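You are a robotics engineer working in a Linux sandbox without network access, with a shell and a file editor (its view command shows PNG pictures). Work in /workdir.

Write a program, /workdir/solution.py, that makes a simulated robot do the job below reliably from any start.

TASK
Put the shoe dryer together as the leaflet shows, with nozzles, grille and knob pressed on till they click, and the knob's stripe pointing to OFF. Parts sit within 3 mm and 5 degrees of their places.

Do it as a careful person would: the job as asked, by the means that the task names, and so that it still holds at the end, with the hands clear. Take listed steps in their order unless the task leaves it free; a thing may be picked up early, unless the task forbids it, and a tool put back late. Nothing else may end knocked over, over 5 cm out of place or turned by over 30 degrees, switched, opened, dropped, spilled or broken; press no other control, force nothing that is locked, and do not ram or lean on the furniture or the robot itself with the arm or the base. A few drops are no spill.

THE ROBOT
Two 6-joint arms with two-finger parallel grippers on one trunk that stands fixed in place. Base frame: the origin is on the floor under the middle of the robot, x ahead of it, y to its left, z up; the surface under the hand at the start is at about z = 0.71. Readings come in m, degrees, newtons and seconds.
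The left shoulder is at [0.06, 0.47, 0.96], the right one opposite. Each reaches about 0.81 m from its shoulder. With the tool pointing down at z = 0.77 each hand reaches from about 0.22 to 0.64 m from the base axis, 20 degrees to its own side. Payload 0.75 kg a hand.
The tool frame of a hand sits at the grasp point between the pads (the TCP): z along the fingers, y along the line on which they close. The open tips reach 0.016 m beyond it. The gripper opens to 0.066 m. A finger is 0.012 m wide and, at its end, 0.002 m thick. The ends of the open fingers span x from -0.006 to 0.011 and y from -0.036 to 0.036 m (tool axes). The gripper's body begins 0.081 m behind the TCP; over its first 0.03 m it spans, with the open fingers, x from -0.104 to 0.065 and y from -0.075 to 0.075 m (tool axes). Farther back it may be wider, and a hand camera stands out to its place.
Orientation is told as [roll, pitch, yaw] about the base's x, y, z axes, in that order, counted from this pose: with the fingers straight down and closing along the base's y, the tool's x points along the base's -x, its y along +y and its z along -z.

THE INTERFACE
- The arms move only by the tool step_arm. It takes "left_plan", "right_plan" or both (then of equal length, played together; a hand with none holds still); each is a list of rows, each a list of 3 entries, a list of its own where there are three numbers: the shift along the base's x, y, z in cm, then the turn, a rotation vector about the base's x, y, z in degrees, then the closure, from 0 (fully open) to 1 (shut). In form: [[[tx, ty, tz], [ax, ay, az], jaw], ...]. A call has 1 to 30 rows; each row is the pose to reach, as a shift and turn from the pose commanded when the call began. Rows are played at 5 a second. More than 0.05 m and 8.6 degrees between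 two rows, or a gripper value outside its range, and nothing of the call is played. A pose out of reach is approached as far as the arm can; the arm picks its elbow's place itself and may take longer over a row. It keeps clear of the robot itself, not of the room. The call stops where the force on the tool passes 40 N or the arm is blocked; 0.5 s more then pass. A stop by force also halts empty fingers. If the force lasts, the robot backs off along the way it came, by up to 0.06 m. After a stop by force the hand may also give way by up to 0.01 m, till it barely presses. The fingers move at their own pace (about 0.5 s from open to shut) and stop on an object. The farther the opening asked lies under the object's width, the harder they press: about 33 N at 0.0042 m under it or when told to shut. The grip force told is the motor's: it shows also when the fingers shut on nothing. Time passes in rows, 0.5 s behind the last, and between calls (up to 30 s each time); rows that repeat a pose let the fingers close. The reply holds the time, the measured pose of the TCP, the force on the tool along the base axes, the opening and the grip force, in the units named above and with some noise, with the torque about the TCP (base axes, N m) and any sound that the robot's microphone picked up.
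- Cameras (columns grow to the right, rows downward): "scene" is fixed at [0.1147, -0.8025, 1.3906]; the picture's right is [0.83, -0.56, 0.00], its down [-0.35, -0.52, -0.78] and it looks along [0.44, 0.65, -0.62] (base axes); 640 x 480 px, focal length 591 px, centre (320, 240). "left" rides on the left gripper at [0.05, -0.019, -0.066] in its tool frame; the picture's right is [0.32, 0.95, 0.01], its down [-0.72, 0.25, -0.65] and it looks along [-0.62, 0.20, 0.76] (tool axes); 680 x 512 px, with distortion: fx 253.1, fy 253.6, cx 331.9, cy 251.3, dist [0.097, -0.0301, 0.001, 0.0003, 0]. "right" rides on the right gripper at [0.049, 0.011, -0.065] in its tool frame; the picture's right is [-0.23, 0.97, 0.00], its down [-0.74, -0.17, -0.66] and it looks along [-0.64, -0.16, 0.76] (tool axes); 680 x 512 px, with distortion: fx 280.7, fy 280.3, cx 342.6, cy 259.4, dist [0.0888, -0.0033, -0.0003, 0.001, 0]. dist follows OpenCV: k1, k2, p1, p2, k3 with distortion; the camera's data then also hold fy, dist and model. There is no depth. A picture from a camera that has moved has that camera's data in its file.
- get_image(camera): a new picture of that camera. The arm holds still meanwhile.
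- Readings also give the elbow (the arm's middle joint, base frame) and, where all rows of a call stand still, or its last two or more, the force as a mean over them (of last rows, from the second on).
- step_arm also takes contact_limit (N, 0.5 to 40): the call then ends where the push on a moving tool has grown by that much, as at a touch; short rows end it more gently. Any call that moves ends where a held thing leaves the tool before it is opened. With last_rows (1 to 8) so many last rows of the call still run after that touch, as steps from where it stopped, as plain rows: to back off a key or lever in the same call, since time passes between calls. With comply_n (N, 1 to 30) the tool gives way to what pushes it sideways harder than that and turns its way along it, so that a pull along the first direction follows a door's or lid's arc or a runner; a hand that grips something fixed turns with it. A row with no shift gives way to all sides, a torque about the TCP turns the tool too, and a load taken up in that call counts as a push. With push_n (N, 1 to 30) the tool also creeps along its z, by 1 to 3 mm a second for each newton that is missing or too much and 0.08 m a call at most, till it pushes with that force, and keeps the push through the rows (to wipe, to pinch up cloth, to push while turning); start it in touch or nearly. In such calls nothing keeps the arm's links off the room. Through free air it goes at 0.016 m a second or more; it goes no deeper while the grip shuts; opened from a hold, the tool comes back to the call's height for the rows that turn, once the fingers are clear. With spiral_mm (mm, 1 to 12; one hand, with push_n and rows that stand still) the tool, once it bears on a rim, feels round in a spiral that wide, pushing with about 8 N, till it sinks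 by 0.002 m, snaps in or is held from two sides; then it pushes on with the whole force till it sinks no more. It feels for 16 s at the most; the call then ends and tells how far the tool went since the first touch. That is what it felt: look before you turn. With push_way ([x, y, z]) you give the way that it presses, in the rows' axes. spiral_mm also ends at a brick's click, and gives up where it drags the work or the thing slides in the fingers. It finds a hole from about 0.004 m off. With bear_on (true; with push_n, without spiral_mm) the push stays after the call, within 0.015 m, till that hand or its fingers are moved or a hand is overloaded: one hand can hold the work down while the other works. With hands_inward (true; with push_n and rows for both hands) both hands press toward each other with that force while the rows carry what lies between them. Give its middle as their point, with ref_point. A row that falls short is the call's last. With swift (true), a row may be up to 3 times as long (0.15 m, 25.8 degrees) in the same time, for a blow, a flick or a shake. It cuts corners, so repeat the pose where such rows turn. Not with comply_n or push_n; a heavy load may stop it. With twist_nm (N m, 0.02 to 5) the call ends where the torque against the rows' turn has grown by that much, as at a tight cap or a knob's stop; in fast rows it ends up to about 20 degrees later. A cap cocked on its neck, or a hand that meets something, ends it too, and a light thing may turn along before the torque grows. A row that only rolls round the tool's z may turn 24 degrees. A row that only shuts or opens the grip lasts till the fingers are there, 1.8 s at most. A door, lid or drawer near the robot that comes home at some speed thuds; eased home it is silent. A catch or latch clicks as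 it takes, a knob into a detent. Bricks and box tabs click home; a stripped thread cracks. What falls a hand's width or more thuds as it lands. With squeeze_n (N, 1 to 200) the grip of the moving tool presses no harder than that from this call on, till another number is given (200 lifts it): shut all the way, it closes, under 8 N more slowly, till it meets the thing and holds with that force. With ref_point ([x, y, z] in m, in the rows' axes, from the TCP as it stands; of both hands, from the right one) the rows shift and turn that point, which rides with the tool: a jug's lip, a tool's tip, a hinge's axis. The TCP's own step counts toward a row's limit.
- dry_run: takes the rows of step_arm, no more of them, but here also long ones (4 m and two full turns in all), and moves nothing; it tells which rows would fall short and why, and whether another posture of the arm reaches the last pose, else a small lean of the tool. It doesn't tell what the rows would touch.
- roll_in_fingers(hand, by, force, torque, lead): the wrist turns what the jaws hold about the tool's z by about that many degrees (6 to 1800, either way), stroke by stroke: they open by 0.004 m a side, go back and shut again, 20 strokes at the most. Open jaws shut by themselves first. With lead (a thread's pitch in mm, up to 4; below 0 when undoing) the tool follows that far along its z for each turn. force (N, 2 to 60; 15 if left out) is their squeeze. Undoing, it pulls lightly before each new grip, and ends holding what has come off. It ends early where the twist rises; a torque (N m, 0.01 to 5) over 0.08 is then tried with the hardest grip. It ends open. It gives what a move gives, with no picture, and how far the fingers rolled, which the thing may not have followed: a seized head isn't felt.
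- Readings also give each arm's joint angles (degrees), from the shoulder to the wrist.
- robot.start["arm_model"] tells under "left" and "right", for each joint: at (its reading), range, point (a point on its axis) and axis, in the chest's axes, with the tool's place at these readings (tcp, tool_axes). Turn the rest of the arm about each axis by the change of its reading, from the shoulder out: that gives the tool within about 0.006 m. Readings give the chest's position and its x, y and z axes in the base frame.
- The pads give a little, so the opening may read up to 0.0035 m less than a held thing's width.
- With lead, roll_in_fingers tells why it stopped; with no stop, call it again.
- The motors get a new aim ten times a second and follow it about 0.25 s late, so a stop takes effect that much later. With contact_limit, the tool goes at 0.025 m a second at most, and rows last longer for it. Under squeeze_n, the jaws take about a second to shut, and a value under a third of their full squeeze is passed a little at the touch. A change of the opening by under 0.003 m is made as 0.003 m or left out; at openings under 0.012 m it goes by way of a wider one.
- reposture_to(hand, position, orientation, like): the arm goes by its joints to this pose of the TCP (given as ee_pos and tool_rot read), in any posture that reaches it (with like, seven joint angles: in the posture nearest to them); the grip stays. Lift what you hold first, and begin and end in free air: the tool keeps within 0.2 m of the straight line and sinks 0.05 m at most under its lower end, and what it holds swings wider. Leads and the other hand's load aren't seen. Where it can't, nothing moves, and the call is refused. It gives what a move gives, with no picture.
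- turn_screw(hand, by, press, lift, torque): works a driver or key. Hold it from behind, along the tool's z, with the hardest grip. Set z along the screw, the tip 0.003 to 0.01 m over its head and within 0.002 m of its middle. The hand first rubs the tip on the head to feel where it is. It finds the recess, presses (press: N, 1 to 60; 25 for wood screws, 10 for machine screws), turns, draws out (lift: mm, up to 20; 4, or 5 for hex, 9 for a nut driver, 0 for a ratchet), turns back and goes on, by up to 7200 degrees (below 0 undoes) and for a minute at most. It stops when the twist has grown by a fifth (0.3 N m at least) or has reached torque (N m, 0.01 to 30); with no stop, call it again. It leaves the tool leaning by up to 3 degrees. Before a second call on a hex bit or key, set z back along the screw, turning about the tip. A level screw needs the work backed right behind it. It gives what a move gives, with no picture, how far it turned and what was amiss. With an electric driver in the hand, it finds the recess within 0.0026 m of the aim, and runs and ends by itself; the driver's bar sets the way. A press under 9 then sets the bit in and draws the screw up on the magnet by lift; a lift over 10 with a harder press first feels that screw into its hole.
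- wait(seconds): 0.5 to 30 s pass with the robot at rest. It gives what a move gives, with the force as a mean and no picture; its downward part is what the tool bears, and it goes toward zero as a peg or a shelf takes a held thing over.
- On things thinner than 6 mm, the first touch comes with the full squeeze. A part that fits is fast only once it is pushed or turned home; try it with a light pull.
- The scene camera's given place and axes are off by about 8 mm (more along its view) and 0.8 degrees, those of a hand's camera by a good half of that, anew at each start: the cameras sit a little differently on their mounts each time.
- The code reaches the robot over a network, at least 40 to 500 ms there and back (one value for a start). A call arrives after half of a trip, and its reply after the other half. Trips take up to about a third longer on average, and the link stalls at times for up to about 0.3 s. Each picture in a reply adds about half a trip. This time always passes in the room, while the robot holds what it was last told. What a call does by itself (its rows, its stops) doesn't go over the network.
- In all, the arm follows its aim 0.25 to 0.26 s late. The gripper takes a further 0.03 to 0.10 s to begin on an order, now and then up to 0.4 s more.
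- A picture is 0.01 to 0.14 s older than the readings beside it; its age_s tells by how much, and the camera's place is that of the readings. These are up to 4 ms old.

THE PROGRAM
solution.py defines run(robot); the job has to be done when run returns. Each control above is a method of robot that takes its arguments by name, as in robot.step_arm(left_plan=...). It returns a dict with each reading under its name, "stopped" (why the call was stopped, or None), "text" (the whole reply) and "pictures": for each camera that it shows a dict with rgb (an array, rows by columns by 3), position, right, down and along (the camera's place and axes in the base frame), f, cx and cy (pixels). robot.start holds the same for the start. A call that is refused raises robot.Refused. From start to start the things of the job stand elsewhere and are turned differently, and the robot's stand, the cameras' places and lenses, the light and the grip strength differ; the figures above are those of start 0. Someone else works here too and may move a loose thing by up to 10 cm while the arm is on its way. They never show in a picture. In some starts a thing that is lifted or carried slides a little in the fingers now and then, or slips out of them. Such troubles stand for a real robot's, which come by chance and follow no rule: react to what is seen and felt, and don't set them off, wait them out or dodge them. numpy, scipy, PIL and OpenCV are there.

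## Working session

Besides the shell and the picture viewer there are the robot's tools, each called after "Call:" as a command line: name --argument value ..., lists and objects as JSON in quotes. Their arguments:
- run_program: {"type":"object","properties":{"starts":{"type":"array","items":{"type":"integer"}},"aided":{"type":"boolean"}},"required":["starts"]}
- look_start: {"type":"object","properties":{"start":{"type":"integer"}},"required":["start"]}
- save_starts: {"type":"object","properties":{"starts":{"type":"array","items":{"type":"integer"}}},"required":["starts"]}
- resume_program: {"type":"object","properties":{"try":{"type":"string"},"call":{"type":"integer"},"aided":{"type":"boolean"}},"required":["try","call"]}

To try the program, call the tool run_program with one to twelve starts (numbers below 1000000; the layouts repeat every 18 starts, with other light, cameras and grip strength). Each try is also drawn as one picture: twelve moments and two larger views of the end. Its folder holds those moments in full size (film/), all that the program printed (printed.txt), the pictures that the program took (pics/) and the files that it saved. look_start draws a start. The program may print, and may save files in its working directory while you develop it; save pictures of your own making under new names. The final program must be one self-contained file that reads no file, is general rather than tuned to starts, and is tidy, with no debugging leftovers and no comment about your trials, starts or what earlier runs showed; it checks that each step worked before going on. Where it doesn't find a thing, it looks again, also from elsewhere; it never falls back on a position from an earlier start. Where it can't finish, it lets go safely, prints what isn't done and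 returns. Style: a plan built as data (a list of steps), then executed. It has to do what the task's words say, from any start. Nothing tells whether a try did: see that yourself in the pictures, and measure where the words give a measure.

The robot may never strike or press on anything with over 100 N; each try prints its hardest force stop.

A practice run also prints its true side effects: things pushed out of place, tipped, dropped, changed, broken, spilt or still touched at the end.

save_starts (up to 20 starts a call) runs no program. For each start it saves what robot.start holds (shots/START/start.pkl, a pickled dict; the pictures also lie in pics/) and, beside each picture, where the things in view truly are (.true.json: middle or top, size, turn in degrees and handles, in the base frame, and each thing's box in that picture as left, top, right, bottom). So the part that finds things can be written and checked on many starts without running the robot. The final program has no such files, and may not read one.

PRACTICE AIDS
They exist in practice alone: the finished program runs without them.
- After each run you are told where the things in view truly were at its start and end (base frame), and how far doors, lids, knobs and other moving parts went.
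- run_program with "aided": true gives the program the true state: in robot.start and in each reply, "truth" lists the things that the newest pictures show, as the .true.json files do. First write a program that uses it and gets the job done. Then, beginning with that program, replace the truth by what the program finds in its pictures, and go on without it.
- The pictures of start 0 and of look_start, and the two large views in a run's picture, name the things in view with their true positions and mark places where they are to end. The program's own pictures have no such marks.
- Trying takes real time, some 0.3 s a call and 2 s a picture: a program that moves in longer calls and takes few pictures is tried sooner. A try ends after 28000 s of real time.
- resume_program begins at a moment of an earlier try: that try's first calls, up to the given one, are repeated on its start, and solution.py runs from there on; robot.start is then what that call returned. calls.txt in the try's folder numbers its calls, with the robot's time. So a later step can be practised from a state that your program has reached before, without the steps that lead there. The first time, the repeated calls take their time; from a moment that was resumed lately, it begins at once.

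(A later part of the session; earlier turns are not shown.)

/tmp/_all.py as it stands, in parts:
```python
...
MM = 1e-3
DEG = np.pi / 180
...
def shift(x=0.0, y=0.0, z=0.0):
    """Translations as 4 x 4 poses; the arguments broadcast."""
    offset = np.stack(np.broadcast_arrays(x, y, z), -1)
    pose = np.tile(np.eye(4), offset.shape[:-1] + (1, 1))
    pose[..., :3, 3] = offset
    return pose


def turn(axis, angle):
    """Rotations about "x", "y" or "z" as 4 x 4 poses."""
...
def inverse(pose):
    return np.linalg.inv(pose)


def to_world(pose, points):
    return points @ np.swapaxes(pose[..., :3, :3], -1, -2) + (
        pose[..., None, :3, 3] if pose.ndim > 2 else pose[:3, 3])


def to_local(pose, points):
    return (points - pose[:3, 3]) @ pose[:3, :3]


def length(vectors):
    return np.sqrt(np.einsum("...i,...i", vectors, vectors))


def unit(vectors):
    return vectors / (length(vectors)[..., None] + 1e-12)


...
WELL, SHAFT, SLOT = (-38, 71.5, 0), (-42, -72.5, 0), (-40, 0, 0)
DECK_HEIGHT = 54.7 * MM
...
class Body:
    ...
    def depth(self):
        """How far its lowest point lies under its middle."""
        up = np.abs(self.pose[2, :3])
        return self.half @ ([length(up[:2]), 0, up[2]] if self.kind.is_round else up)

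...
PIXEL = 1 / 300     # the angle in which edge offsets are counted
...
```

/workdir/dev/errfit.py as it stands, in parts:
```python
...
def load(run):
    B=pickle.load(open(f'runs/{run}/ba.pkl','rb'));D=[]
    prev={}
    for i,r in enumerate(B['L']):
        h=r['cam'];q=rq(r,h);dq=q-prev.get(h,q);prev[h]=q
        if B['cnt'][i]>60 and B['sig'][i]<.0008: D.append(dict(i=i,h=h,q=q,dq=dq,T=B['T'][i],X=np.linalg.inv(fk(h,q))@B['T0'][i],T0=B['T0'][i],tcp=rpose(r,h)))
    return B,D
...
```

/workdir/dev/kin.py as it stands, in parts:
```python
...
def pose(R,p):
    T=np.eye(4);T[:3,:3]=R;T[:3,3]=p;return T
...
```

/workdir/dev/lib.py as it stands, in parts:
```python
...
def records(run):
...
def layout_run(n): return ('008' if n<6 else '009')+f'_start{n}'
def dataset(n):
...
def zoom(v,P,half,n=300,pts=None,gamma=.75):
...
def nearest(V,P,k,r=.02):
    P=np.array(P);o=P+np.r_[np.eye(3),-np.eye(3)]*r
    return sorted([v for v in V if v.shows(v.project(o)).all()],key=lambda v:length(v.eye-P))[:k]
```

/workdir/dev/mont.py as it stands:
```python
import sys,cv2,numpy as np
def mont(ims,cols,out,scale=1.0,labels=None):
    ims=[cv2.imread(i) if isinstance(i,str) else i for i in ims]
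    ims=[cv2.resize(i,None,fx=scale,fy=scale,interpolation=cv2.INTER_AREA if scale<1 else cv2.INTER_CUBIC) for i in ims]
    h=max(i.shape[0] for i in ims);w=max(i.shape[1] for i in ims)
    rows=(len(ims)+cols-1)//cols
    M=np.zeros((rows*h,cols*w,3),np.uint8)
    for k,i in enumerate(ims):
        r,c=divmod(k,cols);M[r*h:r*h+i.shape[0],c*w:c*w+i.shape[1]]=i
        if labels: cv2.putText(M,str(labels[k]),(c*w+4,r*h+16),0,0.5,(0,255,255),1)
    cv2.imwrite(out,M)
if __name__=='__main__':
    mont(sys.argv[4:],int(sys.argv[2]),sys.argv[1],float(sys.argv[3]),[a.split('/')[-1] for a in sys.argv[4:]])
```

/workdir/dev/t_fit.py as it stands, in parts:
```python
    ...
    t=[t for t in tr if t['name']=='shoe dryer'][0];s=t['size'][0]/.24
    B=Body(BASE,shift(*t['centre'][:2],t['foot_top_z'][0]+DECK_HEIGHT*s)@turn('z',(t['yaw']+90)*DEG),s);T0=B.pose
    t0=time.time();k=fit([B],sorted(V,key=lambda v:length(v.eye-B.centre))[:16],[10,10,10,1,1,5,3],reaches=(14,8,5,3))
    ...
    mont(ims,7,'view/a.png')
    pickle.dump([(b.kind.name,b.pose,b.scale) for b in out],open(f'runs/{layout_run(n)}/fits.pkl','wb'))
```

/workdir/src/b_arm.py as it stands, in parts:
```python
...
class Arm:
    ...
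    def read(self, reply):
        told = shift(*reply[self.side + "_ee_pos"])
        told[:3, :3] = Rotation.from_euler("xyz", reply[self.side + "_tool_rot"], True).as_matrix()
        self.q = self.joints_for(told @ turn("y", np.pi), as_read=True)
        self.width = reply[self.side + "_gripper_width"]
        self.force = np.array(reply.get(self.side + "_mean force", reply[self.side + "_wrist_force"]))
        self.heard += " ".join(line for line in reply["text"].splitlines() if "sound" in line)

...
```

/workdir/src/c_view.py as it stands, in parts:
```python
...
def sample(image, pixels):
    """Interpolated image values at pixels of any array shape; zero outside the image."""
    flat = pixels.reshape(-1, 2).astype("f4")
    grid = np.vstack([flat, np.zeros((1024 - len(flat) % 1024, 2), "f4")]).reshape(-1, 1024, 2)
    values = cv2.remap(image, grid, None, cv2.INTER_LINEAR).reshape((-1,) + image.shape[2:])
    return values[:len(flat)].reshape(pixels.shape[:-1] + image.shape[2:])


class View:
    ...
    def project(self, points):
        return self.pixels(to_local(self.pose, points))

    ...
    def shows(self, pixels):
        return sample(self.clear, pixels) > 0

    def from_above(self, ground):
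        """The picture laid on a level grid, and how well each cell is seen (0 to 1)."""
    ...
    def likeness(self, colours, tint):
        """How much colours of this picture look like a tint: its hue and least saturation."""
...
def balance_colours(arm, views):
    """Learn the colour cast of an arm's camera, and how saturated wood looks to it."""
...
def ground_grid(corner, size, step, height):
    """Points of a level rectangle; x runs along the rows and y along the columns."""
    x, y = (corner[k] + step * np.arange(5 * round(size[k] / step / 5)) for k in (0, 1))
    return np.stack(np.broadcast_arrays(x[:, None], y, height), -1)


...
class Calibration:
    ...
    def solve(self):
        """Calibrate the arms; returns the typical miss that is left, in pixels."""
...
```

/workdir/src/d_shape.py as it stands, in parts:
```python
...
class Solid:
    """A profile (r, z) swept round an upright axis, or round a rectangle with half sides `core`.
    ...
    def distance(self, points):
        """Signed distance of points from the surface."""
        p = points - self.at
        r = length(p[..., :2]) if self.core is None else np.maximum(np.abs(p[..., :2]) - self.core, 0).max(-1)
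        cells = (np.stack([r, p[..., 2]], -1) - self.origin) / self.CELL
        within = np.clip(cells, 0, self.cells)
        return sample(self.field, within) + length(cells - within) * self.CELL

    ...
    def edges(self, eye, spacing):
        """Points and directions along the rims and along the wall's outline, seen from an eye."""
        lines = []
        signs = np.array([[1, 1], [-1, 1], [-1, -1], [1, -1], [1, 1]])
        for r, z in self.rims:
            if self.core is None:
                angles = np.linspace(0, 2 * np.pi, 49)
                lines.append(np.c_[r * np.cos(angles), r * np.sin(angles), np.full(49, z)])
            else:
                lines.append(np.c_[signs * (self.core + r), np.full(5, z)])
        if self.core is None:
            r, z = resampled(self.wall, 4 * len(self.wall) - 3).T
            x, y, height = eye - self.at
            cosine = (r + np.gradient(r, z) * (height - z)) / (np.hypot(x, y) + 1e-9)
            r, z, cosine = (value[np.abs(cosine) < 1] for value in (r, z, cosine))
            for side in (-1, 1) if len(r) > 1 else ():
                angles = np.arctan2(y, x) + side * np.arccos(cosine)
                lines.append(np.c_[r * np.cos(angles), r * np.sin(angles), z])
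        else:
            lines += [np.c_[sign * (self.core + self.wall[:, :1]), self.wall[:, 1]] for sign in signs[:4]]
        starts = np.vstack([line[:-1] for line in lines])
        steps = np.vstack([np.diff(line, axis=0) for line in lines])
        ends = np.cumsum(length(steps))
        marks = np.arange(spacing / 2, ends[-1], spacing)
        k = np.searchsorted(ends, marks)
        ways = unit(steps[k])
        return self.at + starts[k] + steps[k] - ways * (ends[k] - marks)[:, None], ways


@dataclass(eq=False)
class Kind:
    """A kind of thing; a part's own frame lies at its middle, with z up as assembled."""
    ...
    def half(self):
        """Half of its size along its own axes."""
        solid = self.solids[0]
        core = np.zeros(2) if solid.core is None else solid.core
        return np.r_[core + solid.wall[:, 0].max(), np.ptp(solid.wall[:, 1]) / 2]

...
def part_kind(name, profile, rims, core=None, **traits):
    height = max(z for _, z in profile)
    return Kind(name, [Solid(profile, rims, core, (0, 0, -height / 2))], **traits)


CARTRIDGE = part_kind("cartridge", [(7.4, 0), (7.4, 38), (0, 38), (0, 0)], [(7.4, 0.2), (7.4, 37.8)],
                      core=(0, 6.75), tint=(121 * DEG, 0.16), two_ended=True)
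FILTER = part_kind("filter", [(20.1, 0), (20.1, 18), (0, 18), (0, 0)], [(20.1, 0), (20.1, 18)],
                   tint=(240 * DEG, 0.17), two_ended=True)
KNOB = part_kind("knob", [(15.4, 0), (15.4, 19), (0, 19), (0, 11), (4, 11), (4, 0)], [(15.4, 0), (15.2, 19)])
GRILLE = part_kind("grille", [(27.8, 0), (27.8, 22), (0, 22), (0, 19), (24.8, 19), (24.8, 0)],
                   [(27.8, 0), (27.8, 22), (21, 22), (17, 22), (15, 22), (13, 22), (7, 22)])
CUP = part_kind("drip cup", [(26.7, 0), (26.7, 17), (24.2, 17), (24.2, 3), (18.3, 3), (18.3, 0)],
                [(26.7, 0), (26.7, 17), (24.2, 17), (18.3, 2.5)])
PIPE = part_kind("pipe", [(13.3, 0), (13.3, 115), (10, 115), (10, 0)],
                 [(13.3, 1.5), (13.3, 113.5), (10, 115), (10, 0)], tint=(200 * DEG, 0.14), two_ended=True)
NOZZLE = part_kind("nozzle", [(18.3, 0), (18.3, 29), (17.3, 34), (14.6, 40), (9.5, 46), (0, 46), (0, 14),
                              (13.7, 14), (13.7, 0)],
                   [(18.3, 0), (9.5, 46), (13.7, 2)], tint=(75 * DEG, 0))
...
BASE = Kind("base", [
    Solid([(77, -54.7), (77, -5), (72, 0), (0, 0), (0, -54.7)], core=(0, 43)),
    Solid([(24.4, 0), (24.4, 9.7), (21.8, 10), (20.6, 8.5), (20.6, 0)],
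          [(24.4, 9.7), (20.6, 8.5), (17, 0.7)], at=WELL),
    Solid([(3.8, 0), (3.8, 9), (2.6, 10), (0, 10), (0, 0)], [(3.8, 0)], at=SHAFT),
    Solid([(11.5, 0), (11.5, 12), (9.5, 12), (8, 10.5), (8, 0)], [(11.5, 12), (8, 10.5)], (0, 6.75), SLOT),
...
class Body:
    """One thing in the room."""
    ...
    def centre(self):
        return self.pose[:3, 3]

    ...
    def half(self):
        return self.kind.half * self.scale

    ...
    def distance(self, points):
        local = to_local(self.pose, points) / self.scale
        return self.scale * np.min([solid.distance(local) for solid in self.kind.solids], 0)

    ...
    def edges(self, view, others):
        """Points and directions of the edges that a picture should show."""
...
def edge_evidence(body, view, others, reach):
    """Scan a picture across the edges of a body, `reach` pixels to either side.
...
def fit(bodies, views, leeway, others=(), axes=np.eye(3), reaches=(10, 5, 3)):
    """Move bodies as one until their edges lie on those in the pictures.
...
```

View /workdir/view/a.png

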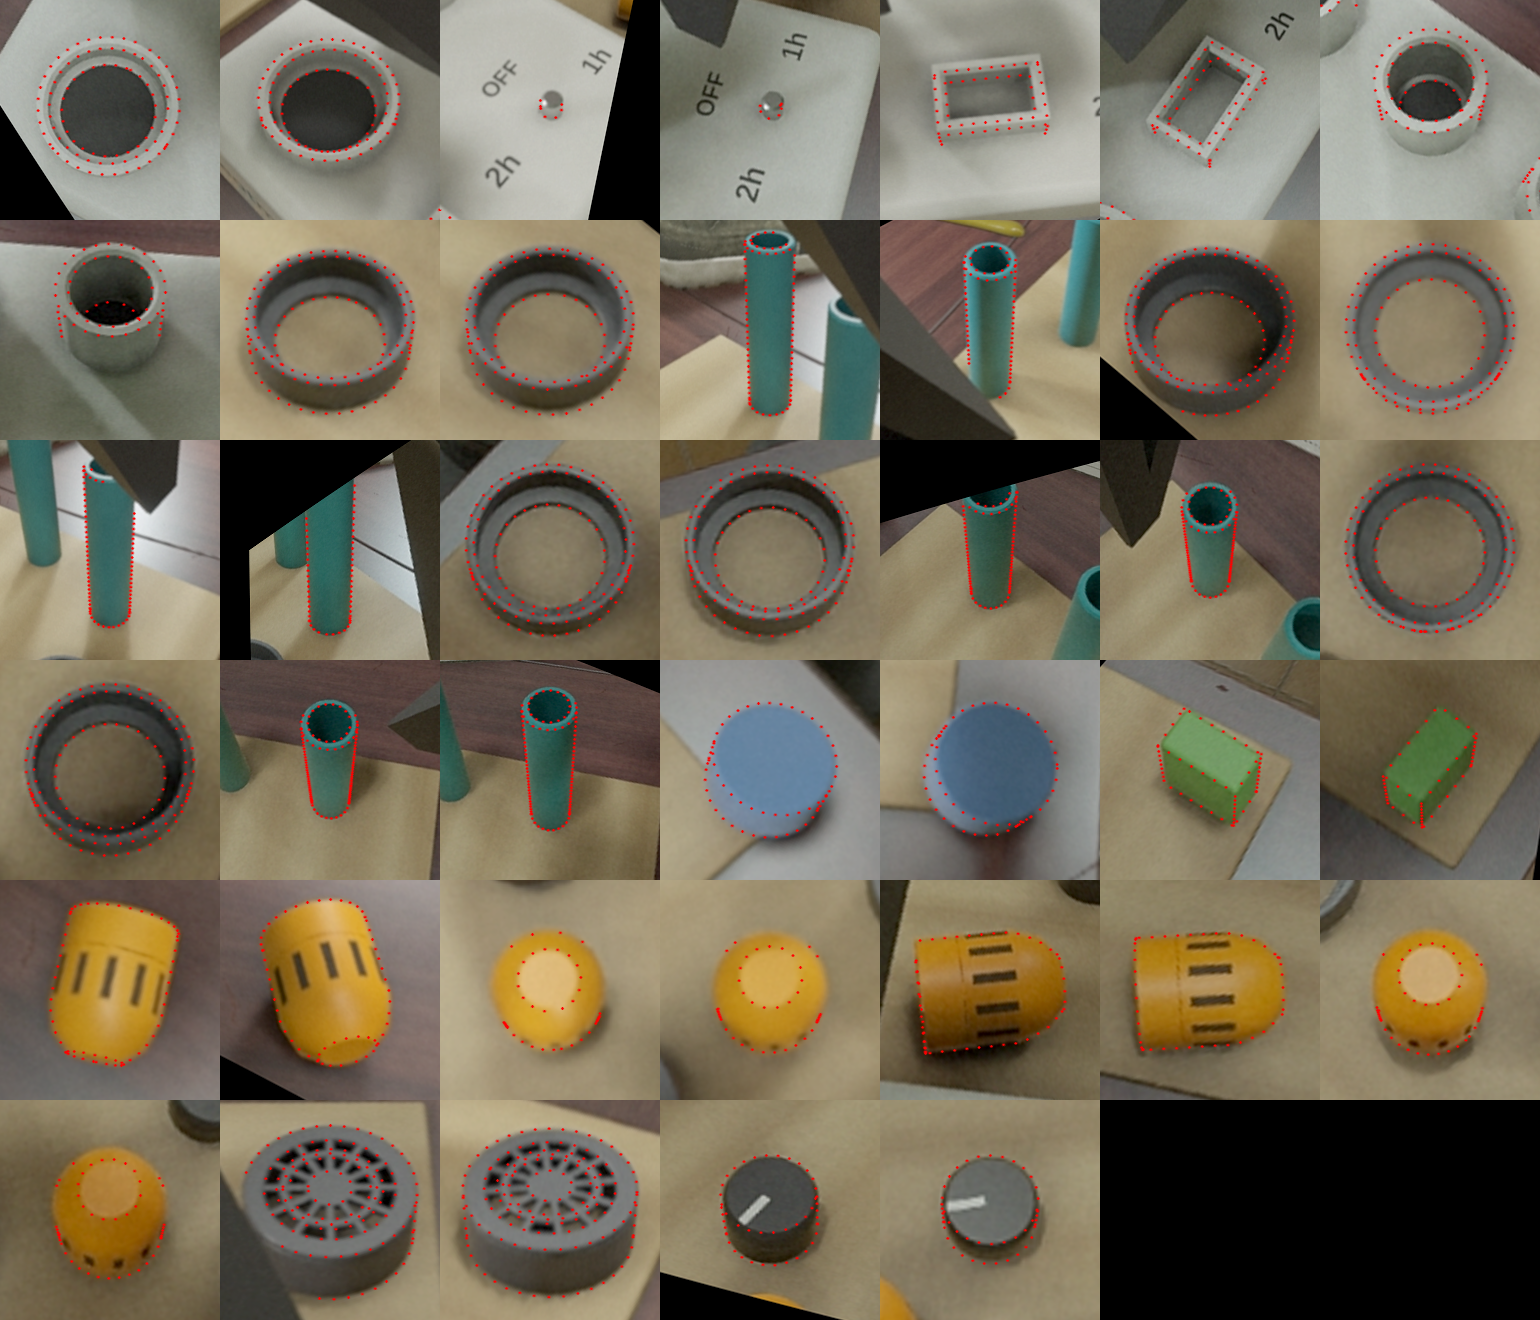

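```bash
cd /workdir && python - <<'EOF'
s=open('src/d_shape.py').read()
s=s.replace('''        ends = np.cumsum(length(steps))
        marks = np.arange(spacing / 2, ends[-1], spacing)
        k = np.searchsorted(ends, marks)
        ways = unit(steps[k])
        return self.at + starts[k] + steps[k] - ways * (ends[k] - marks)[:, None], ways
''','''        spans = length(np.cross(steps, unit(self.at + starts + steps / 2 - eye))) + 1e-9
        ends = np.cumsum(spans)
        marks = np.arange(spacing / 2, ends[-1], spacing)
        k = np.searchsorted(ends, marks)
        return self.at + starts[k] + steps[k] * (1 - (ends[k] - marks) / spans[k])[:, None], unit(steps[k])
''')
open('src/d_shape.py','w').write(s)
EOF
cat > dev/t_dims.py <<'EOF'
from lib import *
cv2.setNumThreads(1)
KN={k.name:k for k in(CARTRIDGE,FILTER,KNOB,GRILLE,CUP,PIPE,NOZZLE,BASE)}
acc={}
def add(key,b,v,others,core):
    pts,gain,scan,off,st=edge_evidence(b,v,others,4)
    L=to_local(b.pose,pts)/b.scale;g=gain@b.pose[:3,:3]*MM
    return L,g,scan,off,st
for n in range(18):
    arms,V,tr=dataset(n)
    for a in arms: balance_colours(a,V)
    Bs=[Body(KN[k],p,s) for k,p,s in pickle.load(open(f'runs/{layout_run(n)}/fits.pkl','rb'))]
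    for b in Bs:
        for v in (sorted(V,key=lambda v:length(v.eye-b.centre))[:14] if b.kind is BASE else nearest(V,b.centre,6)):
            L,g,scan,off,st=add(0,b,v,[o for o in Bs if o is not b],0)
            if not len(L): continue
            used=np.zeros(len(L),bool)
            for si,so in enumerate(b.kind.solids):
                p=L-so.at
                if so.core is None: r=length(p[:,:2]);rad=unit(p[:,:2])
                else: e=np.abs(p[:,:2])-so.core;r=e.max(1);rad=np.sign(p[:,:2])*(e>r[:,None]-1e-6)
                groups=[((float(round(a*1e3,1)),float(round(c*1e3,1))),(abs(r-a)<.1*MM)&(abs(p[:,2]-c)<1e-6)) for a,c in so.rims]
                if len(so.rims): groups+=[(('wall',float(round(w0[1]*1e3)),float(round(w1[1]*1e3))),(p[:,2]>w0[1])&(p[:,2]<w1[1])&(r<w0[0]+.001)) for w0,w1 in zip(so.wall,so.wall[1:])]
                for key,m in groups:
                    m=m&~used;used|=m
                    J=np.c_[(g[:,:2]*rad).sum(1),g[:,2]*(key[0]!='wall'),g[:,:2]*(b.kind is BASE),g[:,1]*rad[:,1]*(so.core is not None)]
                    k=m[scan];acc.setdefault((b.kind.name,si,key),[]).append((J[scan[k]],off[k],st[k],m.sum()))
for key,v in sorted(acc.items(),key=lambda a:a[0][:2]):
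    J,o,s=[np.concatenate([a[k] for a in v]) for k in range(3)];x=np.zeros(5);N=sum(a[3] for a in v)
    if N<50: continue
    for blur in np.r_[np.geomspace(1.5,.6,20),[.6]*30]:
        w=s*np.exp(-.5*((o-J@x)/blur)**2);x=np.linalg.solve((J.T*w)@J+np.eye(5),J.T@(w*o))
    print(*key,x[:5 if KN[key[0]].solids[key[1]].core is not None else 4 if key[0]=='base' else 2],round(w.sum()/N,2))
EOF
export OMP_NUM_THREADS=1 OPENBLAS_NUM_THREADS=1; python dev/t_fit.py 0 1 2 3 4 5 6 7 8 > /tmp/a.txt & python dev/t_fit.py 9 10 11 12 13 14 15 16 17 > /tmp/b.txt; wait; cat /tmp/a.txt /tmp/b.txt; python dev/t_dims.py
```

```text
0 base [ 9.63  1.06  1.71  0.00 -0.00  0.08] 1.0033 0.62 1756 0.4 [0.27, 0.27]
1 base [ 0.98 -2.98 -0.16 -0.04  0.44 -0.44] 1.002 0.66 2183 0.4 [0.29, 0.27]
2 base [ 9.89  2.07 -5.13 -2.45  0.31  0.13] 0.9907 0.24 682 0.4 [0.27, 0.32]
3 base [-1.11 -3.68 -0.45 -0.11  0.42 -0.70] 1.0 0.62 2140 0.4 [0.3, 0.34]
4 base [-0.96  1.17  1.37 -0.09  0.07  0.36] 1.0026 0.65 1671 0.3 [0.22, 0.23]
5 base [-2.41 -5.10  1.09 -0.13  0.26 -0.98] 1.0015 0.66 2045 0.4 [0.24, 0.27]
6 base [ 5.68  7.49  1.56 -0.01  0.05  1.02] 1.0042 0.67 1908 0.3 [0.24, 0.23]
7 base [ 1.34 -2.31  0.66 -0.05  0.38 -0.43] 1.0035 0.65 2125 0.4 [0.25, 0.32]
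8 base [ 1.95 -0.60  0.88  0.02  0.16  0.09] 1.0046 0.65 1620 0.3 [0.22, 0.22]
9 base [ 3.76 -3.51  3.15 -0.08  0.07 -0.80] 1.0036 0.68 2232 0.4 [0.27, 0.36]
10 base [ 5.20  1.62 -0.58 -0.00  0.56  0.39] 1.0019 0.68 2025 0.3 [0.29, 0.25]
11 base [ 0.16  6.83 -0.82 -0.07  0.61  0.59] 1.0005 0.67 1853 0.4 [0.23, 0.23]
12 base [-3.64  1.80  4.52 -0.26  0.07 -0.13] 1.0037 0.68 2022 0.3 [0.25, 0.24]
13 base [ 1.97  0.99  1.34 -0.01  0.32 -0.36] 1.0025 0.6 2026 0.4 [0.24, 0.24]
14 base [-2.60 -0.55  0.57 -0.20  0.32 -0.14] 1.0048 0.59 2046 0.4 [0.31, 0.3]
15 base [ 0.65 -1.37  2.71  0.03 -0.20 -0.02] 1.0062 0.69 1538 0.3 [0.23, 0.23]
16 base [ 2.20  2.65  1.12 -0.02  0.22  0.31] 1.0021 0.68 1546 0.5 [0.25, 0.3]
17 base [ 1.20  0.04 -0.13  0.12  0.51 -0.14] 1.0045 0.69 2208 0.4 [0.23, 0.3]
base 1 (24.4, 9.7) [ 0.07  0.01 -0.12  0.15] 0.61
base 1 (20.6, 8.5) [ 0.05 -0.09 -0.08  0.17] 0.7
base 1 (17.0, 0.7) [ 0.09 -0.35 -0.10  0.16] 0.86
base 1 ('wall', 0.0, 10.0) [-0.14  0.00 -0.06  0.26] 0.65
base 2 (3.8, 0.0) [ 0.05  0.19 -0.68  0.53] 0.66
base 2 ('wall', 0.0, 9.0) [ 0.02  0.00 -0.70  0.48] 0.71
base 3 (11.5, 12.0) [-0.66  1.61  0.58 -0.13  1.27] 0.6
base 3 (8.0, 10.5) [-1.21  1.44  0.57 -0.08  1.33] 0.56
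base 3 ('wall', 0.0, 12.0) [-1.56  0.00 -0.43 -0.10  2.02] 0.42
base 4 (17.8, 27.3) [-0.01  0.13 -0.02  0.08] 0.61
base 4 (13.7, 26.0) [-0.08 -0.09  0.00  0.14] 0.86
base 4 (11.3, 0.7) [ 0.06  0.17  0.05  0.09] 0.78
base 4 ('wall', 0.0, 27.0) [-0.17  0.00  0.30  0.08] 0.57
base 5 (17.8, 27.3) [-0.01  0.09 -0.01 -0.04] 0.58
base 5 (13.7, 26.0) [-0.08 -0.12  0.00  0.01] 0.86
base 5 (11.3, 0.7) [ 0.10 -0.07  0.12 -0.06] 0.77
base 5 ('wall', 0.0, 27.0) [-0.25  0.00  0.47 -0.03] 0.51
base 6 (17.8, 27.3) [ 0.00  0.14 -0.04 -0.14] 0.58
base 6 (13.7, 26.0) [-0.07 -0.09 -0.00 -0.09] 0.84
base 6 (11.3, 0.7) [ 0.08 -0.09  0.13 -0.16] 0.75
base 6 ('wall', 0.0, 27.0) [-0.37  0.00  0.43  0.03] 0.49
base 7 (17.8, 27.3) [-0.01  0.14 -0.09 -0.26] 0.62
base 7 (13.7, 26.0) [-0.08 -0.05 -0.05 -0.22] 0.84
base 7 (11.3, 0.7) [ 0.17 -0.23  0.05 -0.23] 0.77
base 7 ('wall', 0.0, 27.0) [-0.39  0.00  0.16 -0.03] 0.56
cartridge 0 (7.4, 0.2) [-0.06  0.32  0.00  0.00 -0.04] 0.59
cartridge 0 (7.4, 37.8) [-0.11 -0.07  0.00  0.00 -0.05] 0.72
cartridge 0 ('wall', 0.0, 38.0) [-0.18  0.00  0.00  0.00 -0.13] 0.65
drip cup 0 (26.7, 0.0) [ 0.05  0.90] 0.49
drip cup 0 (26.7, 17.0) [-1.65 -2.45] 0.5
drip cup 0 (24.2, 17.0) [-0.07  0.51] 0.67
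drip cup 0 (18.3, 2.5) [-0.29 -0.34] 0.75
drip cup 0 ('wall', 0.0, 17.0) [ 0.11  0.00] 0.6
filter 0 (20.1, 0.0) [-0.16  0.89] 0.52
filter 0 (20.1, 18.0) [-0.18 -0.24] 0.76
filter 0 ('wall', 0.0, 18.0) [-0.21  0.00] 0.71
grille 0 (27.8, 0.0) [ 0.08  0.64] 0.41
grille 0 (27.8, 22.0) [ 0.02  0.05] 0.74
grille 0 (21.0, 22.0) [ 0.07 -0.18] 0.84
grille 0 (17.0, 22.0) [-0.78  0.26] 0.84
grille 0 (15.0, 22.0) [ 1.25  0.25] 0.84
grille 0 (13.0, 22.0) [ 0.39  0.02] 0.76
grille 0 (7.0, 22.0) [ 0.84  0.49] 0.8
grille 0 ('wall', 0.0, 22.0) [ 0.16  0.00] 0.68
knob 0 (15.4, 0.0) [-0.48  0.44] 0.27
knob 0 (15.2, 19.0) [-0.32 -0.07] 0.67
knob 0 ('wall', 0.0, 19.0) [-0.14  0.00] 0.62
nozzle 0 (18.3, 0.0) [-0.18  0.01] 0.64
nozzle 0 (9.5, 46.0) [-0.70 -0.13] 0.56
nozzle 0 (13.7, 2.0) [-0.85 -2.29] 0.54
nozzle 0 ('wall', 0.0, 29.0) [-0.12  0.00] 0.63
nozzle 0 ('wall', 29.0, 34.0) [-0.06  0.00] 0.65
nozzle 0 ('wall', 34.0, 40.0) [ 0.25  0.00] 0.67
nozzle 0 ('wall', 40.0, 46.0) [ 0.06  0.00] 0.64
pipe 0 (13.3, 1.5) [-0.20 -0.56] 0.54
pipe 0 (13.3, 113.5) [ 0.11  0.11] 0.58
pipe 0 (10.0, 115.0) [ 0.28  0.02] 0.8
pipe 0 ('wall', 0.0, 115.0) [-0.12  0.00] 0.67
```

```bash
cd /workdir && cat > dev/t_vote.py <<'EOF'
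from lib import *
KN={k.name:k for k in(CARTRIDGE,FILTER,KNOB,GRILLE,CUP,PIPE,NOZZLE,BASE)}
def resp(v,P,Tn):
    ray=unit(P-v.eye);ac=unit(np.cross(ray,Tn));d=length(P-v.eye)[...,None]*PIXEL*.6
    a,b=[sample(v.rgb,v.project(P+s*d*ac)).astype('f4') for s in(-1,1)]
    return np.sqrt(length(a-b)/((a+b).mean(-1)+80))*v.shows(v.project(P))
ph=np.linspace(0,2*np.pi,36,endpoint=False)
A={};dz={}
for n in range(18):
    if n==2: continue
    arms,V,tr=dataset(n)
    Bs=[Body(KN[k],p,s) for k,p,s in pickle.load(open(f'runs/{layout_run(n)}/fits.pkl','rb'))];B=Bs[0]
    bot=[(b,to_local(B.pose,b.centre)[2]-b.depth()+DECK_HEIGHT*B.scale) for b in Bs[1:]]
    for b,z in bot:
        if abs(z-.008)<.004 and (abs(b.pose[2,2])>.998 or abs(b.pose[2,2])<.03): dz.setdefault((b.kind.name,abs(b.pose[2,2])>.5),[]).append(z*1e3)
        if b.kind is CUP and abs(z-.007)<.004 and b.pose[2,2]>.999:
            ref=np.mean([w for o,w in bot if o.kind is PIPE and length(o.centre-b.centre)<.3] or [.008])
            T=b.pose.copy();T[:3,:3]=B.pose[:3,:3];T[2,3]+=ref-z-b.depth()
            r,h=np.meshgrid(np.arange(14,30,.2),np.arange(22,-4,-.2))
            P=to_world(T,np.stack([r[...,None]*np.cos(ph),r[...,None]*np.sin(ph),h[...,None]+0*ph],-1)*MM*b.scale)
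            for v in nearest(V,b.centre,4): A['cup']=A.get('cup',0)+resp(v,P,np.stack([-np.sin(ph),np.cos(ph),0*ph],-1)).mean(-1)
    for v in nearest(V,to_world(B.pose,np.array(SLOT)*MM),8):
        x,h=np.meshgrid(np.arange(-54,-22,.2),np.arange(22,-4,-.2));t=np.linspace(-10,10,9)
        A['sx']=A.get('sx',0)+resp(v,to_world(B.pose,np.stack(np.broadcast_arrays(x[...,None],t,h[...,None]),-1)*MM*B.scale),B.pose[:3,1]).mean(-1)
        x,h=np.meshgrid(np.arange(-22,22,.2),np.arange(22,-4,-.2))
        A['sy']=A.get('sy',0)+resp(v,to_world(B.pose,np.stack(np.broadcast_arrays(t/2-39,x[...,None],h[...,None]),-1)*MM*B.scale),B.pose[:3,0]).mean(-1)
for k,v in dz.items(): print(k,len(v),np.mean(v).round(2),np.std(v).round(2))
ims=[]
for (k,S),x0 in zip([(k,A[k]) for k in('cup','sx','sy')],(14,-54,-22)):
    pk=np.argwhere((S==ndimage.maximum_filter(S,7))&(S>.6*S.max()));pk=sorted(pk,key=lambda a:-S[tuple(a)])[:8]
    print(k,[(round(float(x0+.2*a[1]),1),round(float(22-.2*a[0]),1),round(float(S[tuple(a)]/S.max()),2)) for a in pk])
EOF
python dev/t_vote.py
```

```text
('drip cup', np.True_) 59 5.89 0.68
('pipe', np.True_) 68 7.78 0.56
('cartridge', np.True_) 11 6.54 0.86
('nozzle', np.True_) 18 7.82 0.62
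('nozzle', np.False_) 26 6.08 1.01
('grille', np.True_) 17 6.5 0.55
('filter', np.True_) 10 6.31 0.7
cup [(24.0, 16.0, 1.0), (18.0, 0.8, 0.9), (26.4, -0.6, 0.84), (26.6, 16.2, 0.8), (23.6, 4.6, 0.74)]
sx [(-46.2, 12.2, 1.0), (-30.0, 12.2, 0.79), (-50.2, 13.2, 0.68), (-25.8, 13.4, 0.61)]
sy [(-14.8, 12.2, 1.0), (14.6, 12.0, 0.96), (16.0, 13.8, 0.74), (-19.0, 13.4, 0.73), (-15.0, 0.6, 0.68), (-17.0, -2.0, 0.66), (14.8, 0.4, 0.64), (-19.4, 1.0, 0.64)]
```

```bash
cd /workdir && python - <<'EOF'
import sys;sys.path.insert(0,'dev')
from lib import *
S={}
for n in range(18):
    if n==2: continue
    s=pickle.load(open(f'runs/{layout_run(n)}/fits.pkl','rb'))[0][2];seen={}
    for name,kw,r in records(layout_run(n)):
        for t in r.get('truth') or []: seen[t['name']]=t['size']
    for k,v in seen.items(): S.setdefault(k,[]).append(np.array(v)/s*1e3)
for k,v in S.items(): print(k,len(v),np.mean(v,0),np.std(v,0))
EOF
```

```text
shoe dryer 17 [ 239.28  153.27   82.48] [ 0.37  0.21  0.24]
drip cup 17 [ 53.65  50.99  17.30] [ 0.27  0.29  0.28]
air pipe 17 [  26.91   26.91  114.78] [ 0.26  0.26  0.29]
air filter 17 [ 40.17  40.17  18.17] [ 0.31  0.31  0.29]
scent cartridge 17 [ 28.77  15.34  38.20] [ 0.28  0.29  0.31]
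air nozzle 17 [ 36.47  36.47  45.96] [ 0.30  0.30  0.26]
filter grille 17 [ 55.91  53.25  22.05] [ 0.29  0.31  0.28]
timer knob 4 [ 30.79  30.79  19.06] [ 0.23  0.23  0.31]
dryer knob board 1 [ 229.69  311.22    7.95] [ 0.00  0.00  0.00]
dryer filter board 1 [ 229.69  311.22    7.95] [ 0.00  0.00  0.00]
```

```bash
cd /workdir && python - <<'EOF'
s=open('src/d_shape.py').read()
a=s.index('CARTRIDGE = part_kind');b=s.index('@dataclass(eq=False)\nclass Body')
s=s[:a]+'''CARTRIDGE = part_kind("cartridge", [(7.4, 0), (7.4, 38.2), (0, 38.2), (0, 0)], [(7.4, 0.3), (7.4, 37.9)],
                      core=(0, 6.7), tint=(121 * DEG, 0.16), two_ended=True)
FILTER = part_kind("filter", [(20.05, 0), (20.05, 18.1), (0, 18.1), (0, 0)], [(20, 0.2), (20, 17.9)],
                   tint=(240 * DEG, 0.17), two_ended=True)
KNOB = part_kind("knob", [(15.35, 0), (15.35, 19.1), (0, 19.1), (0, 11), (4, 11), (4, 0)],
                 [(15.2, 0.2), (15, 18.9)])
GRILLE = part_kind("grille", [(27.9, 0), (27.9, 22), (0, 22), (0, 19), (24.8, 19), (24.8, 0)],
                   [(27.9, 0.2), (27.8, 21.9), (21.1, 21.7), (16.2, 22), (13.4, 21.9), (7.8, 22)])
CUP = part_kind("drip cup", [(26.8, 0), (26.8, 17.2), (24.1, 17.2), (24.1, 4), (18.2, 4), (18.2, 0)],
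                [(26.6, 0.2), (26.7, 17.1), (24.1, 17), (18.1, 1.7)])
PIPE = part_kind("pipe", [(13.3, 0), (13.3, 114.8), (10.3, 114.8), (10.3, 0)],
                 [(13.3, 1.3), (13.3, 113.5), (10.3, 114.8), (10.3, 0)], tint=(200 * DEG, 0.14), two_ended=True)
NOZZLE = part_kind("nozzle", [(18.2, 0), (18.2, 29), (17.3, 34), (14.9, 40), (12.4, 43.4), (9, 46), (0, 46),
                              (0, 14), (13.7, 14), (13.7, 0)],
                   [(18.2, 0), (8.9, 46), (13.7, 2)], tint=(75 * DEG, 0))

# The base's own frame lies in the middle of its deck, with x toward the sockets.
SOCKETS = [(38.5, y, 0) for y in (-89.05, -29.7, 29.7, 89.05)]
WELL, SHAFT, SLOT = (-38.1, 71.7, 0), (-42.7, -72, 0), (-38.1, 0, 0)
DECK_HEIGHT = 55 * MM
BASE = Kind("base", [
    Solid([(76.6, -55), (76.6, -4), (73, 0), (0, 0), (0, -55)], core=(0, 43)),
    Solid([(24.4, 0), (24.4, 9.7), (21.8, 10), (20.6, 8.5), (20.6, 0)],
          [(24.4, 9.7), (20.6, 8.5), (17.1, 0.5)], at=WELL),
    Solid([(3.8, 0), (3.8, 9), (2.6, 10), (0, 10), (0, 0)], [(3.8, 0.2)], at=SHAFT),
    Solid([(12.2, 0), (12.2, 13.4), (9.3, 13.8), (8.1, 12.2), (8.1, 0)],
          [(12.2, 13.4), (8.1, 12.2)], (0, 6.65), SLOT),
    *(Solid([(17.8, 0), (17.8, 27.4), (16, 28.8), (13.7, 26), (13.7, 0)],
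            [(17.85, 27.4), (13.65, 26), (11.4, 0.6)], at=at) for at in SOCKETS)])


'''+s[b:]
open('src/d_shape.py','w').write(s)
EOF
cat > src/e_find.py <<'EOF'
# ---------------------------------------------------------------- finding things

WORK_AREA = ((0.16, -0.68), (0.6, 1.32))     # corner and size
SLIDING = [12, 12, 8, 0.5, 0.5, 6, 0]       # leeways for fit()
RESTING = [9, 9, 6, 15, 15, 25, 0]


def best_views(views, point, count, size=0.02):
    """The nearest pictures that show a place whole."""
    corners = point + size * np.r_[np.eye(3), -np.eye(3)]
    shares = [view.shows(view.project(corners)).mean() for view in views]
    order = sorted(range(len(views)), key=lambda k: length(views[k].eye - point) / (shares[k] + 1e-3))
    return [views[k] for k in order[:count] if shares[k] > 0.3]


def overlay(views, ground, measure):
    """The mean over pictures of a measure taken on a level grid: what lies at that level adds up."""
    total, weight = 0, 0.1
    for view in views:
        plan, worth = view.from_above(ground)
        worth = cv2.erode(worth, np.ones((3, 3), "u1"))
        total, weight = total + worth * measure(view, plan.astype("f4")), weight + worth
    return total / weight


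def peaks(heat, apart, count, least):
    cells = np.argwhere((heat == ndimage.maximum_filter(heat, apart)) & (heat > least))
    return sorted(map(tuple, cells), key=lambda cell: -heat[cell])[:count]


def bar_filter(heat, half, margin, heading):
    """The mean in a turned rectangle around each cell, less the mean in a margin round it; in cells."""
    reach = int(np.hypot(*half) + 1.5 * margin)
    x, y = np.mgrid[-reach:reach + 1, -reach:reach + 1]
    beyond = np.maximum(np.abs(x * np.cos(heading) + y * np.sin(heading)) - half[0],
                        np.abs(y * np.cos(heading) - x * np.sin(heading)) - half[1])
    inner = np.clip(0.5 - beyond, 0, 1)
    outer = np.clip(margin + 0.5 - beyond, 0, 1) - inner
    return cv2.filter2D(heat.astype("f4"), -1, inner / inner.sum() - outer / outer.sum(),
                        borderType=cv2.BORDER_CONSTANT)


def base_guesses(views, table):
    """Poses at which a white block of the base's size stands, the likeliest first."""
    def whiteness(view, plan):
        glare = np.percentile(view.rgb[::8, ::8, 1], 97)
        return view.likeness(plan, None) * np.clip(3 * plan[..., 1] / glare - 1.2, 0, 1)

    step = 4 * MM
    ground = ground_grid(*WORK_AREA, step, table + 0.9 * DECK_HEIGHT)
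    white = overlay(views, ground, whiteness)
    headings = np.arange(-90, 90, 3) * DEG
    heat = np.array([bar_filter(white, BASE.half[:2] / step, 6, heading) for heading in headings])
    places = [shift(*ground[cell][:2], table + DECK_HEIGHT) @ turn("z", headings[heat.argmax(0)[cell]])
              for cell in peaks(heat.max(0), 15, 2, 0.1)]
    offsets = sorted(itertools.product((0, -0.01, 0.01), repeat=2), key=np.linalg.norm)
    return [place @ shift(*offset) @ turn("z", half_turn)
            for place in places for offset in offsets for half_turn in (0, np.pi)]


def edge_directions(view, plan):
    """Edges as complex numbers: their strength, and twice the direction across them."""
    smooth = cv2.GaussianBlur(plan, (0, 0), 0.7)
    slope = cv2.Sobel(smooth, -1, 0, 1) + 1j * cv2.Sobel(smooth, -1, 1, 0)
    doubled = (slope * slope) @ np.ones(3, "f4") / (8 * smooth[..., 1] + 320) ** 2
    return doubled / (np.abs(doubled) + 0.08 ** 2)


def stances(kind):
    """The ways in which a part can rest on the table."""
    upright = [np.eye(4)] if kind.two_ended else [np.eye(4), turn("x", np.pi)]
    headings = turn("z", np.arange(0, 180 if kind.two_ended else 360, 45) * DEG)
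    if kind.is_round:
        return upright + [*(headings @ turn("y", np.pi / 2))]
    return [heading @ side for side in (np.eye(4), turn("x", np.pi / 2), turn("y", np.pi / 2))
            for heading in headings]


class Search:
    """Looks for loose parts in a set of pictures."""

    def __init__(self, views, table, scale, area=WORK_AREA):
        self.views, self.table, self.scale, self.area = views, table, scale, area
        self.edge_maps = []

    def tint_map(self, kind, height):
        ground = ground_grid(*self.area, 3 * MM, self.table + height)
        return ground, overlay(self.views, ground, lambda view, plan: view.likeness(plan, kind.tint))

    def blob_guesses(self, kind):
        ground, heat = self.tint_map(kind, 0.02)
        heat = ndimage.gaussian_filter(heat, 3) - 0.7 * ndimage.gaussian_filter(heat, 9)
        return [(ground[cell], stances(kind)) for cell in peaks(heat, 9, 9, 0.12)]

    def pipe_guesses(self):
        ground, low = self.tint_map(PIPE, 0.018)
        upright = np.minimum(low, self.tint_map(PIPE, 0.1)[1]) * self.tint_map(PIPE, 0.06)[1]
        headings = np.arange(0, 180, 7.5) * DEG
        lying = np.array([bar_filter(low, (19, 4.5), 3, heading) for heading in headings])
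        return ([(ground[cell], [np.eye(4)]) for cell in peaks(ndimage.gaussian_filter(upright, 2.5), 9, 6, 0.1)]
                + [(ground[cell], [turn("z", headings[lying.argmax(0)[cell]]) @ turn("y", np.pi / 2)])
                   for cell in peaks(lying.max(0), 9, 6, 0.35)])

    def ring_guesses(self, kind):
        step = 1.5 * MM
        if not self.edge_maps:
            for height in (0.017, 0.022, 0.027):
                ground = ground_grid(*self.area, step, self.table + height)
                self.edge_maps.append((ground, overlay(self.views, ground, edge_directions)))
        x, y = np.mgrid[-24:25, -24:25]
        ring = np.exp(-0.5 * (np.hypot(x, y) - kind.half[0] * self.scale / step) ** 2)
        ring = ring / ring.sum() * np.exp(2j * np.arctan2(y, x))
        heat = np.max([sum(cv2.filter2D(part(edges).astype("f4"), -1, part(ring).astype("f4"))
                           for part in (np.real, np.imag)) for _, edges in self.edge_maps], 0)
        return [(self.edge_maps[0][0][cell], stances(kind)) for cell in peaks(heat, 17, 12, 0.08)]

    def rating(self, body, views, others):
        """How surely a fitted body is there: by its edges, and by its colour."""
        if any(other.distance(body.centre) < 4 * MM or length(other.centre - body.centre) < 0.02
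               for other in others):
            return 0.0
        shares = []
        for view in views:
            points = body.edges(view, others)[0]
            pixels = view.project(points + 2 * MM * unit(body.centre - points))
            shares += view.likeness(sample(view.rgb, pixels), body.kind.tint).tolist()
        return body.match * min(1.0, sum(shares) / (0.7 * len(shares) + 1))

    def find(self, kind, others, count=1):
        """Up to so many parts of a kind that are not among the others, the surest first."""
        guesses = (self.pipe_guesses() if kind is PIPE else
                   self.blob_guesses(kind) if kind.tint else self.ring_guesses(kind))
        tried = []
        for place, rests in guesses:
            views = best_views(self.views, place, 7)
            if not views or any(length(other.centre - place) < 0.02 for other in others):
                continue
            bodies = [Body(kind, shift(*place) @ rest, self.scale) for rest in rests]
            for body in bodies:
                body.pose[2, 3] = self.table + 5 * MM + body.depth()
                fit([body], views, RESTING, others, reaches=(10, 5))
            bodies = sorted(bodies, key=lambda body: -body.match)[:2]
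            for body in bodies:
                fit([body], views, RESTING, others, reaches=(6, 3))
            tried.append((max(bodies, key=lambda body: body.match), views))
        found = []
        while tried and len(found) < count:
            ratings = [self.rating(body, views, [*others, *found]) for body, views in tried]
            self.log = getattr(self, 'log', []) + [np.sort(ratings)[::-1][:2]]  # DEV
            if max(ratings) < 0.3:
                break
            found.append(tried.pop(int(np.argmax(ratings)))[0])
        return found


EOF
cat > dev/t_find.py <<'EOF'
from lib import *
cv2.setNumThreads(1)
KINDS={'scent cartridge':CARTRIDGE,'air filter':FILTER,'timer knob':KNOB,'filter grille':GRILLE,'drip cup':CUP,'air pipe':PIPE,'air nozzle':NOZZLE}
for n in map(int,sys.argv[1:]):
    arms,V,tr=dataset(n)
    for a in arms: balance_colours(a,V)
    t=[t for t in tr if t['name']=='shoe dryer'][0];s=t['size'][0]/.24
    T0=shift(*t['centre'][:2],t['foot_top_z'][0]+DECK_HEIGHT*s)@turn('z',(t['yaw']+90)*DEG)
    t0=time.time();S=V[:13]+V[16:29];ms=[]
    for g in base_guesses(S,.71):
        B=Body(BASE,g,1.0);fit([B],best_views(S,B.centre,10,.05),[12,12,10,1,1,6,3],reaches=(14,9,5,3));ms.append(B.match)
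        if B.match>.5: break
    print(n,'base',np.array(ms),(B.centre-g[:3,3])*1e3,round(time.time()-t0,1),end=' | ')
    fit([B],best_views(V,B.centre,16,.05),[12,12,10,1,1,6,3],reaches=(5,3))
    se=Search(V,B.centre[2]-DECK_HEIGHT*B.scale,B.scale);out=[B]
    for K,c in((PIPE,4),(NOZZLE,4),(FILTER,1),(CARTRIDGE,1),(GRILLE,1),(CUP,4),(KNOB,1)):
        se.log=[];out+=se.find(K,out,c);print(K.name[:4],se.log[-1],end=' ')
    print(int(time.time()-t0),'s')
    for t in tr:
        if t['name'] not in KINDS: continue
        K=KINDS[t['name']];c=to_world(B.pose@inverse(T0),np.array(t['centre']))
        b=min([b for b in out if b.kind is K],key=lambda b:length(b.centre-c),default=B);tl=np.arccos(abs(b.pose[2,2]) if K.two_ended else b.pose[2,2])/DEG
        if length(b.centre-c)>.004 or abs(tl-t['tilt'])>4: print('   BAD',K.name,c,(b.centre-c)*1e3,t['tilt'],round(tl,1),b.match)
    pickle.dump([(b.kind.name,b.pose,b.scale) for b in out],open(f'runs/{layout_run(n)}/fits.pkl','wb'))
    mont([zoom(v,b.centre,.03,160,b.edges(v,[B])[0]) for b in out[-1:] for v in best_views(V,b.centre,2)],1,f'view/k{n:02d}.png')
EOF
cat > dev/par.sh <<'EOF'
#!/bin/bash
# run a per-layout dev script on all 18 layouts, two at a time
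export OMP_NUM_THREADS=1 OPENBLAS_NUM_THREADS=1; cd /workdir
python $1 0 1 2 3 4 5 6 7 8 > /tmp/a.txt 2>&1 & python $1 9 10 11 12 13 14 15 16 17 > /tmp/b.txt 2>&1; wait; cat /tmp/a.txt /tmp/b.txt
EOF
chmod +x dev/par.sh; dev/par.sh dev/t_find.py
```

```text
0 base [ 0.65] [ 1.70 -3.05  0.75] 0.7 | pipe [ 0.46] nozz [ 0.52  0.25] filt [ 0.66] cart [ 0.56  0.06] gril [ 0.79  0.49] drip [ 0.45  0.42] knob [ 0.50  0.11] 24 s
1 base [ 0.25  0.27  0.25  0.28  0.24  0.27  0.25  0.26  0.24  0.27  0.25  0.26  0.25  0.27  0.23  0.28  0.25  0.30  0.73] [-0.70  1.16 -3.41] 4.1 | pipe [ 0.43  0.10] nozz [ 0.31  0.17] filt [ 0.67  0.01] cart [ 0.58  0.02] gril [ 0.79  0.59] drip [ 0.55  0.52] knob [ 0.46  0.23] 21 s
   BAD drip cup [ 0.45 -0.25  0.72] [43.04 72.85 -0.88] 0 0.7 0.6555211119541161
   BAD nozzle [ 0.33  0.45  0.72] [-6.92  6.53 -0.30] 90 106.8 0.31003090226211893
2 base [ 0.69] [-3.51 -5.35  6.38] 0.5 | pipe [ 0.54  0.10] nozz [ 0.53  0.21] filt [ 0.63  0.00] cart [ 0.63  0.05] gril [ 0.74  0.56] drip [ 0.53  0.38] knob [ 0.57  0.44] 27 s
3 base [ 0.69] [ 1.16  5.14 -6.66] 0.8 | pipe [ 0.45  0.10] nozz [ 0.57  0.16] filt [ 0.72  0.00] cart [ 0.76  0.04] gril [ 0.74  0.64] drip [ 0.55  0.47] knob [ 0.29  0.18] 24 s
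   BAD drip cup [ 0.43  0.27  0.72] [ 47.38 -83.78  -0.25] 0 0.8 0.6079589954784164
4 base [ 0.68] [-0.95  1.10 -0.42] 0.8 | pipe [ 0.41  0.11] nozz [ 0.53  0.22] filt [ 0.62] cart [ 0.60  0.11] gril [ 0.74  0.61] drip [ 0.55  0.50] knob [ 0.46  0.44] 27 s
5 base [ 0.70] [-1.57 -5.00  6.97] 0.5 | pipe [ 0.59  0.10] nozz [ 0.62  0.22] filt [ 0.64  0.01] cart [ 0.71  0.18] gril [ 0.77  0.57] drip [ 0.53  0.46] knob [ 0.39  0.38] 19 s
   BAD knob [ 0.40 -0.32  0.73] [ 212.01  724.87    1.45] 0 8.8 0.3883569599329781
6 base [ 0.73] [ 1.48  1.73  0.46] 0.6 | pipe [ 0.47  0.24] nozz [ 0.61  0.20] filt [ 0.70] cart [ 0.72  0.11] gril [ 0.76  0.67] drip [ 0.65  0.61] knob [ 0.61  0.51] 25 s
   BAD knob [ 0.42 -0.32  0.72] [-0.33  0.24 -1.53] 0 4.0 0.613070696166332
7 base [ 0.69] [ 3.62  1.58 -7.05] 0.5 | pipe [ 0.55  0.13] nozz [ 0.65  0.23] filt [ 0.71] cart [ 0.57  0.17] gril [ 0.81  0.73] drip [ 0.61  0.60] knob [ 0.57  0.50] 23 s
8 base [ 0.70] [ 1.99  2.53  3.09] 0.9 | pipe [ 0.52  0.11] nozz [ 0.58  0.24] filt [ 0.62] cart [ 0.69  0.04] gril [ 0.75  0.63] drip [ 0.66  0.55] knob [ 0.49  0.47] 22 s
   BAD knob [ 0.47 -0.27  0.73] [120.55 630.85  -0.38] 0 166.4 0.4895977943483956
9 base [ 0.75] [-1.79 -4.29 12.33] 0.7 | pipe [ 0.51  0.10] nozz [ 0.52  0.27] filt [ 0.70] cart [ 0.65] gril [ 0.82  0.75] drip [ 0.58  0.51] knob [ 0.48  0.17] 17 s
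   BAD drip cup [ 0.53 -0.23  0.74] [-53.93  79.55  -0.91] 0 0.4 0.635743189665094
   BAD nozzle [ 0.27  0.45  0.74] [-1.74 -2.69 -0.27] 113 97.8 0.5160289966104762
10 base [ 0.74] [ 0.46 -0.61 -4.02] 0.5 | pipe [ 0.44] nozz [ 0.62  0.27] filt [ 0.66  0.00] cart [ 0.72  0.04] gril [ 0.71  0.58] drip [ 0.58  0.57] knob [ 0.64  0.46] 19 s
11 base [ 0.75] [-1.36 -2.31  9.56] 0.5 | pipe [ 0.51] nozz [ 0.60  0.41] filt [ 0.66  0.26] cart [ 0.75  0.08] gril [ 0.78  0.61] drip [ 0.54  0.53] knob [ 0.51  0.33] 21 s
   BAD drip cup [ 0.29 -0.33  0.74] [ 139.16 -175.60   -1.23] 0 0.6 0.7692818893889873
12 base [ 0.74] [-1.77 -0.35  4.49] 0.5 | pipe [ 0.33  0.03] nozz [ 0.57  0.18] filt [ 0.74] cart [ 0.64] gril [ 0.80  0.63] drip [ 0.44  0.42] knob [ 0.68  0.49] 20 s
   BAD drip cup [ 0.37 -0.22  0.73] [126.35 -78.52  -1.38] 0 0.5 0.6429822167372424
13 base [ 0.63] [ 2.01  4.08 -5.07] 0.5 | pipe [ 0.39  0.20] nozz [ 0.28  0.23] filt [ 0.71  0.01] cart [ 0.65] gril [ 0.77  0.62] drip [ 0.53  0.53] knob [ 0.49  0.16] 18 s
   BAD drip cup [ 0.50 -0.30  0.72] [-59.31 -81.67  -1.31] 0 0.4 0.5264942683503074
   BAD nozzle [ 0.28 -0.38  0.72] [101.75 -13.34   6.23] 90 89.4 0.4619896866358746
14 base [ 0.64] [-1.40 -1.64  1.02] 0.5 | pipe [ 0.40  0.10] nozz [ 0.51  0.23] filt [ 0.62  0.04] cart [ 0.66  0.05] gril [ 0.72  0.47] drip [ 0.36  0.35] knob [ 0.56  0.37] 21 s
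   BAD drip cup [ 0.48  0.20  0.73] [-81.88  83.54  -0.86] 0 0.6 0.4620056893389706
15 base [ 0.71] [ 0.62 -7.49 11.28] 0.5 | pipe [ 0.57  0.24] nozz [ 0.59  0.37] filt [ 0.66  0.01] cart [ 0.69  0.08] gril [ 0.73  0.69] drip [ 0.62  0.44] knob [ 0.70  0.45] 23 s
   BAD knob [ 0.30 -0.45  0.73] [-1.00  0.31 -1.06] 0 4.6 0.7019076053419885
16 base [ 0.73] [-2.04 -0.23  3.16] 0.5 | pipe [ 0.49  0.15] nozz [ 0.55  0.24] filt [ 0.73] cart [ 0.66  0.08] gril [ 0.75  0.70] drip [ 0.64  0.45] knob [ 0.58  0.52] 28 s
17 base [ 0.73] [-0.71 -0.78  0.48] 0.8 | pipe [ 0.54  0.17] nozz [ 0.59  0.24] filt [ 0.65] cart [ 0.73  0.20] gril [ 0.79  0.66] drip [ 0.70  0.43] knob [ 0.50  0.47] 22 s
```

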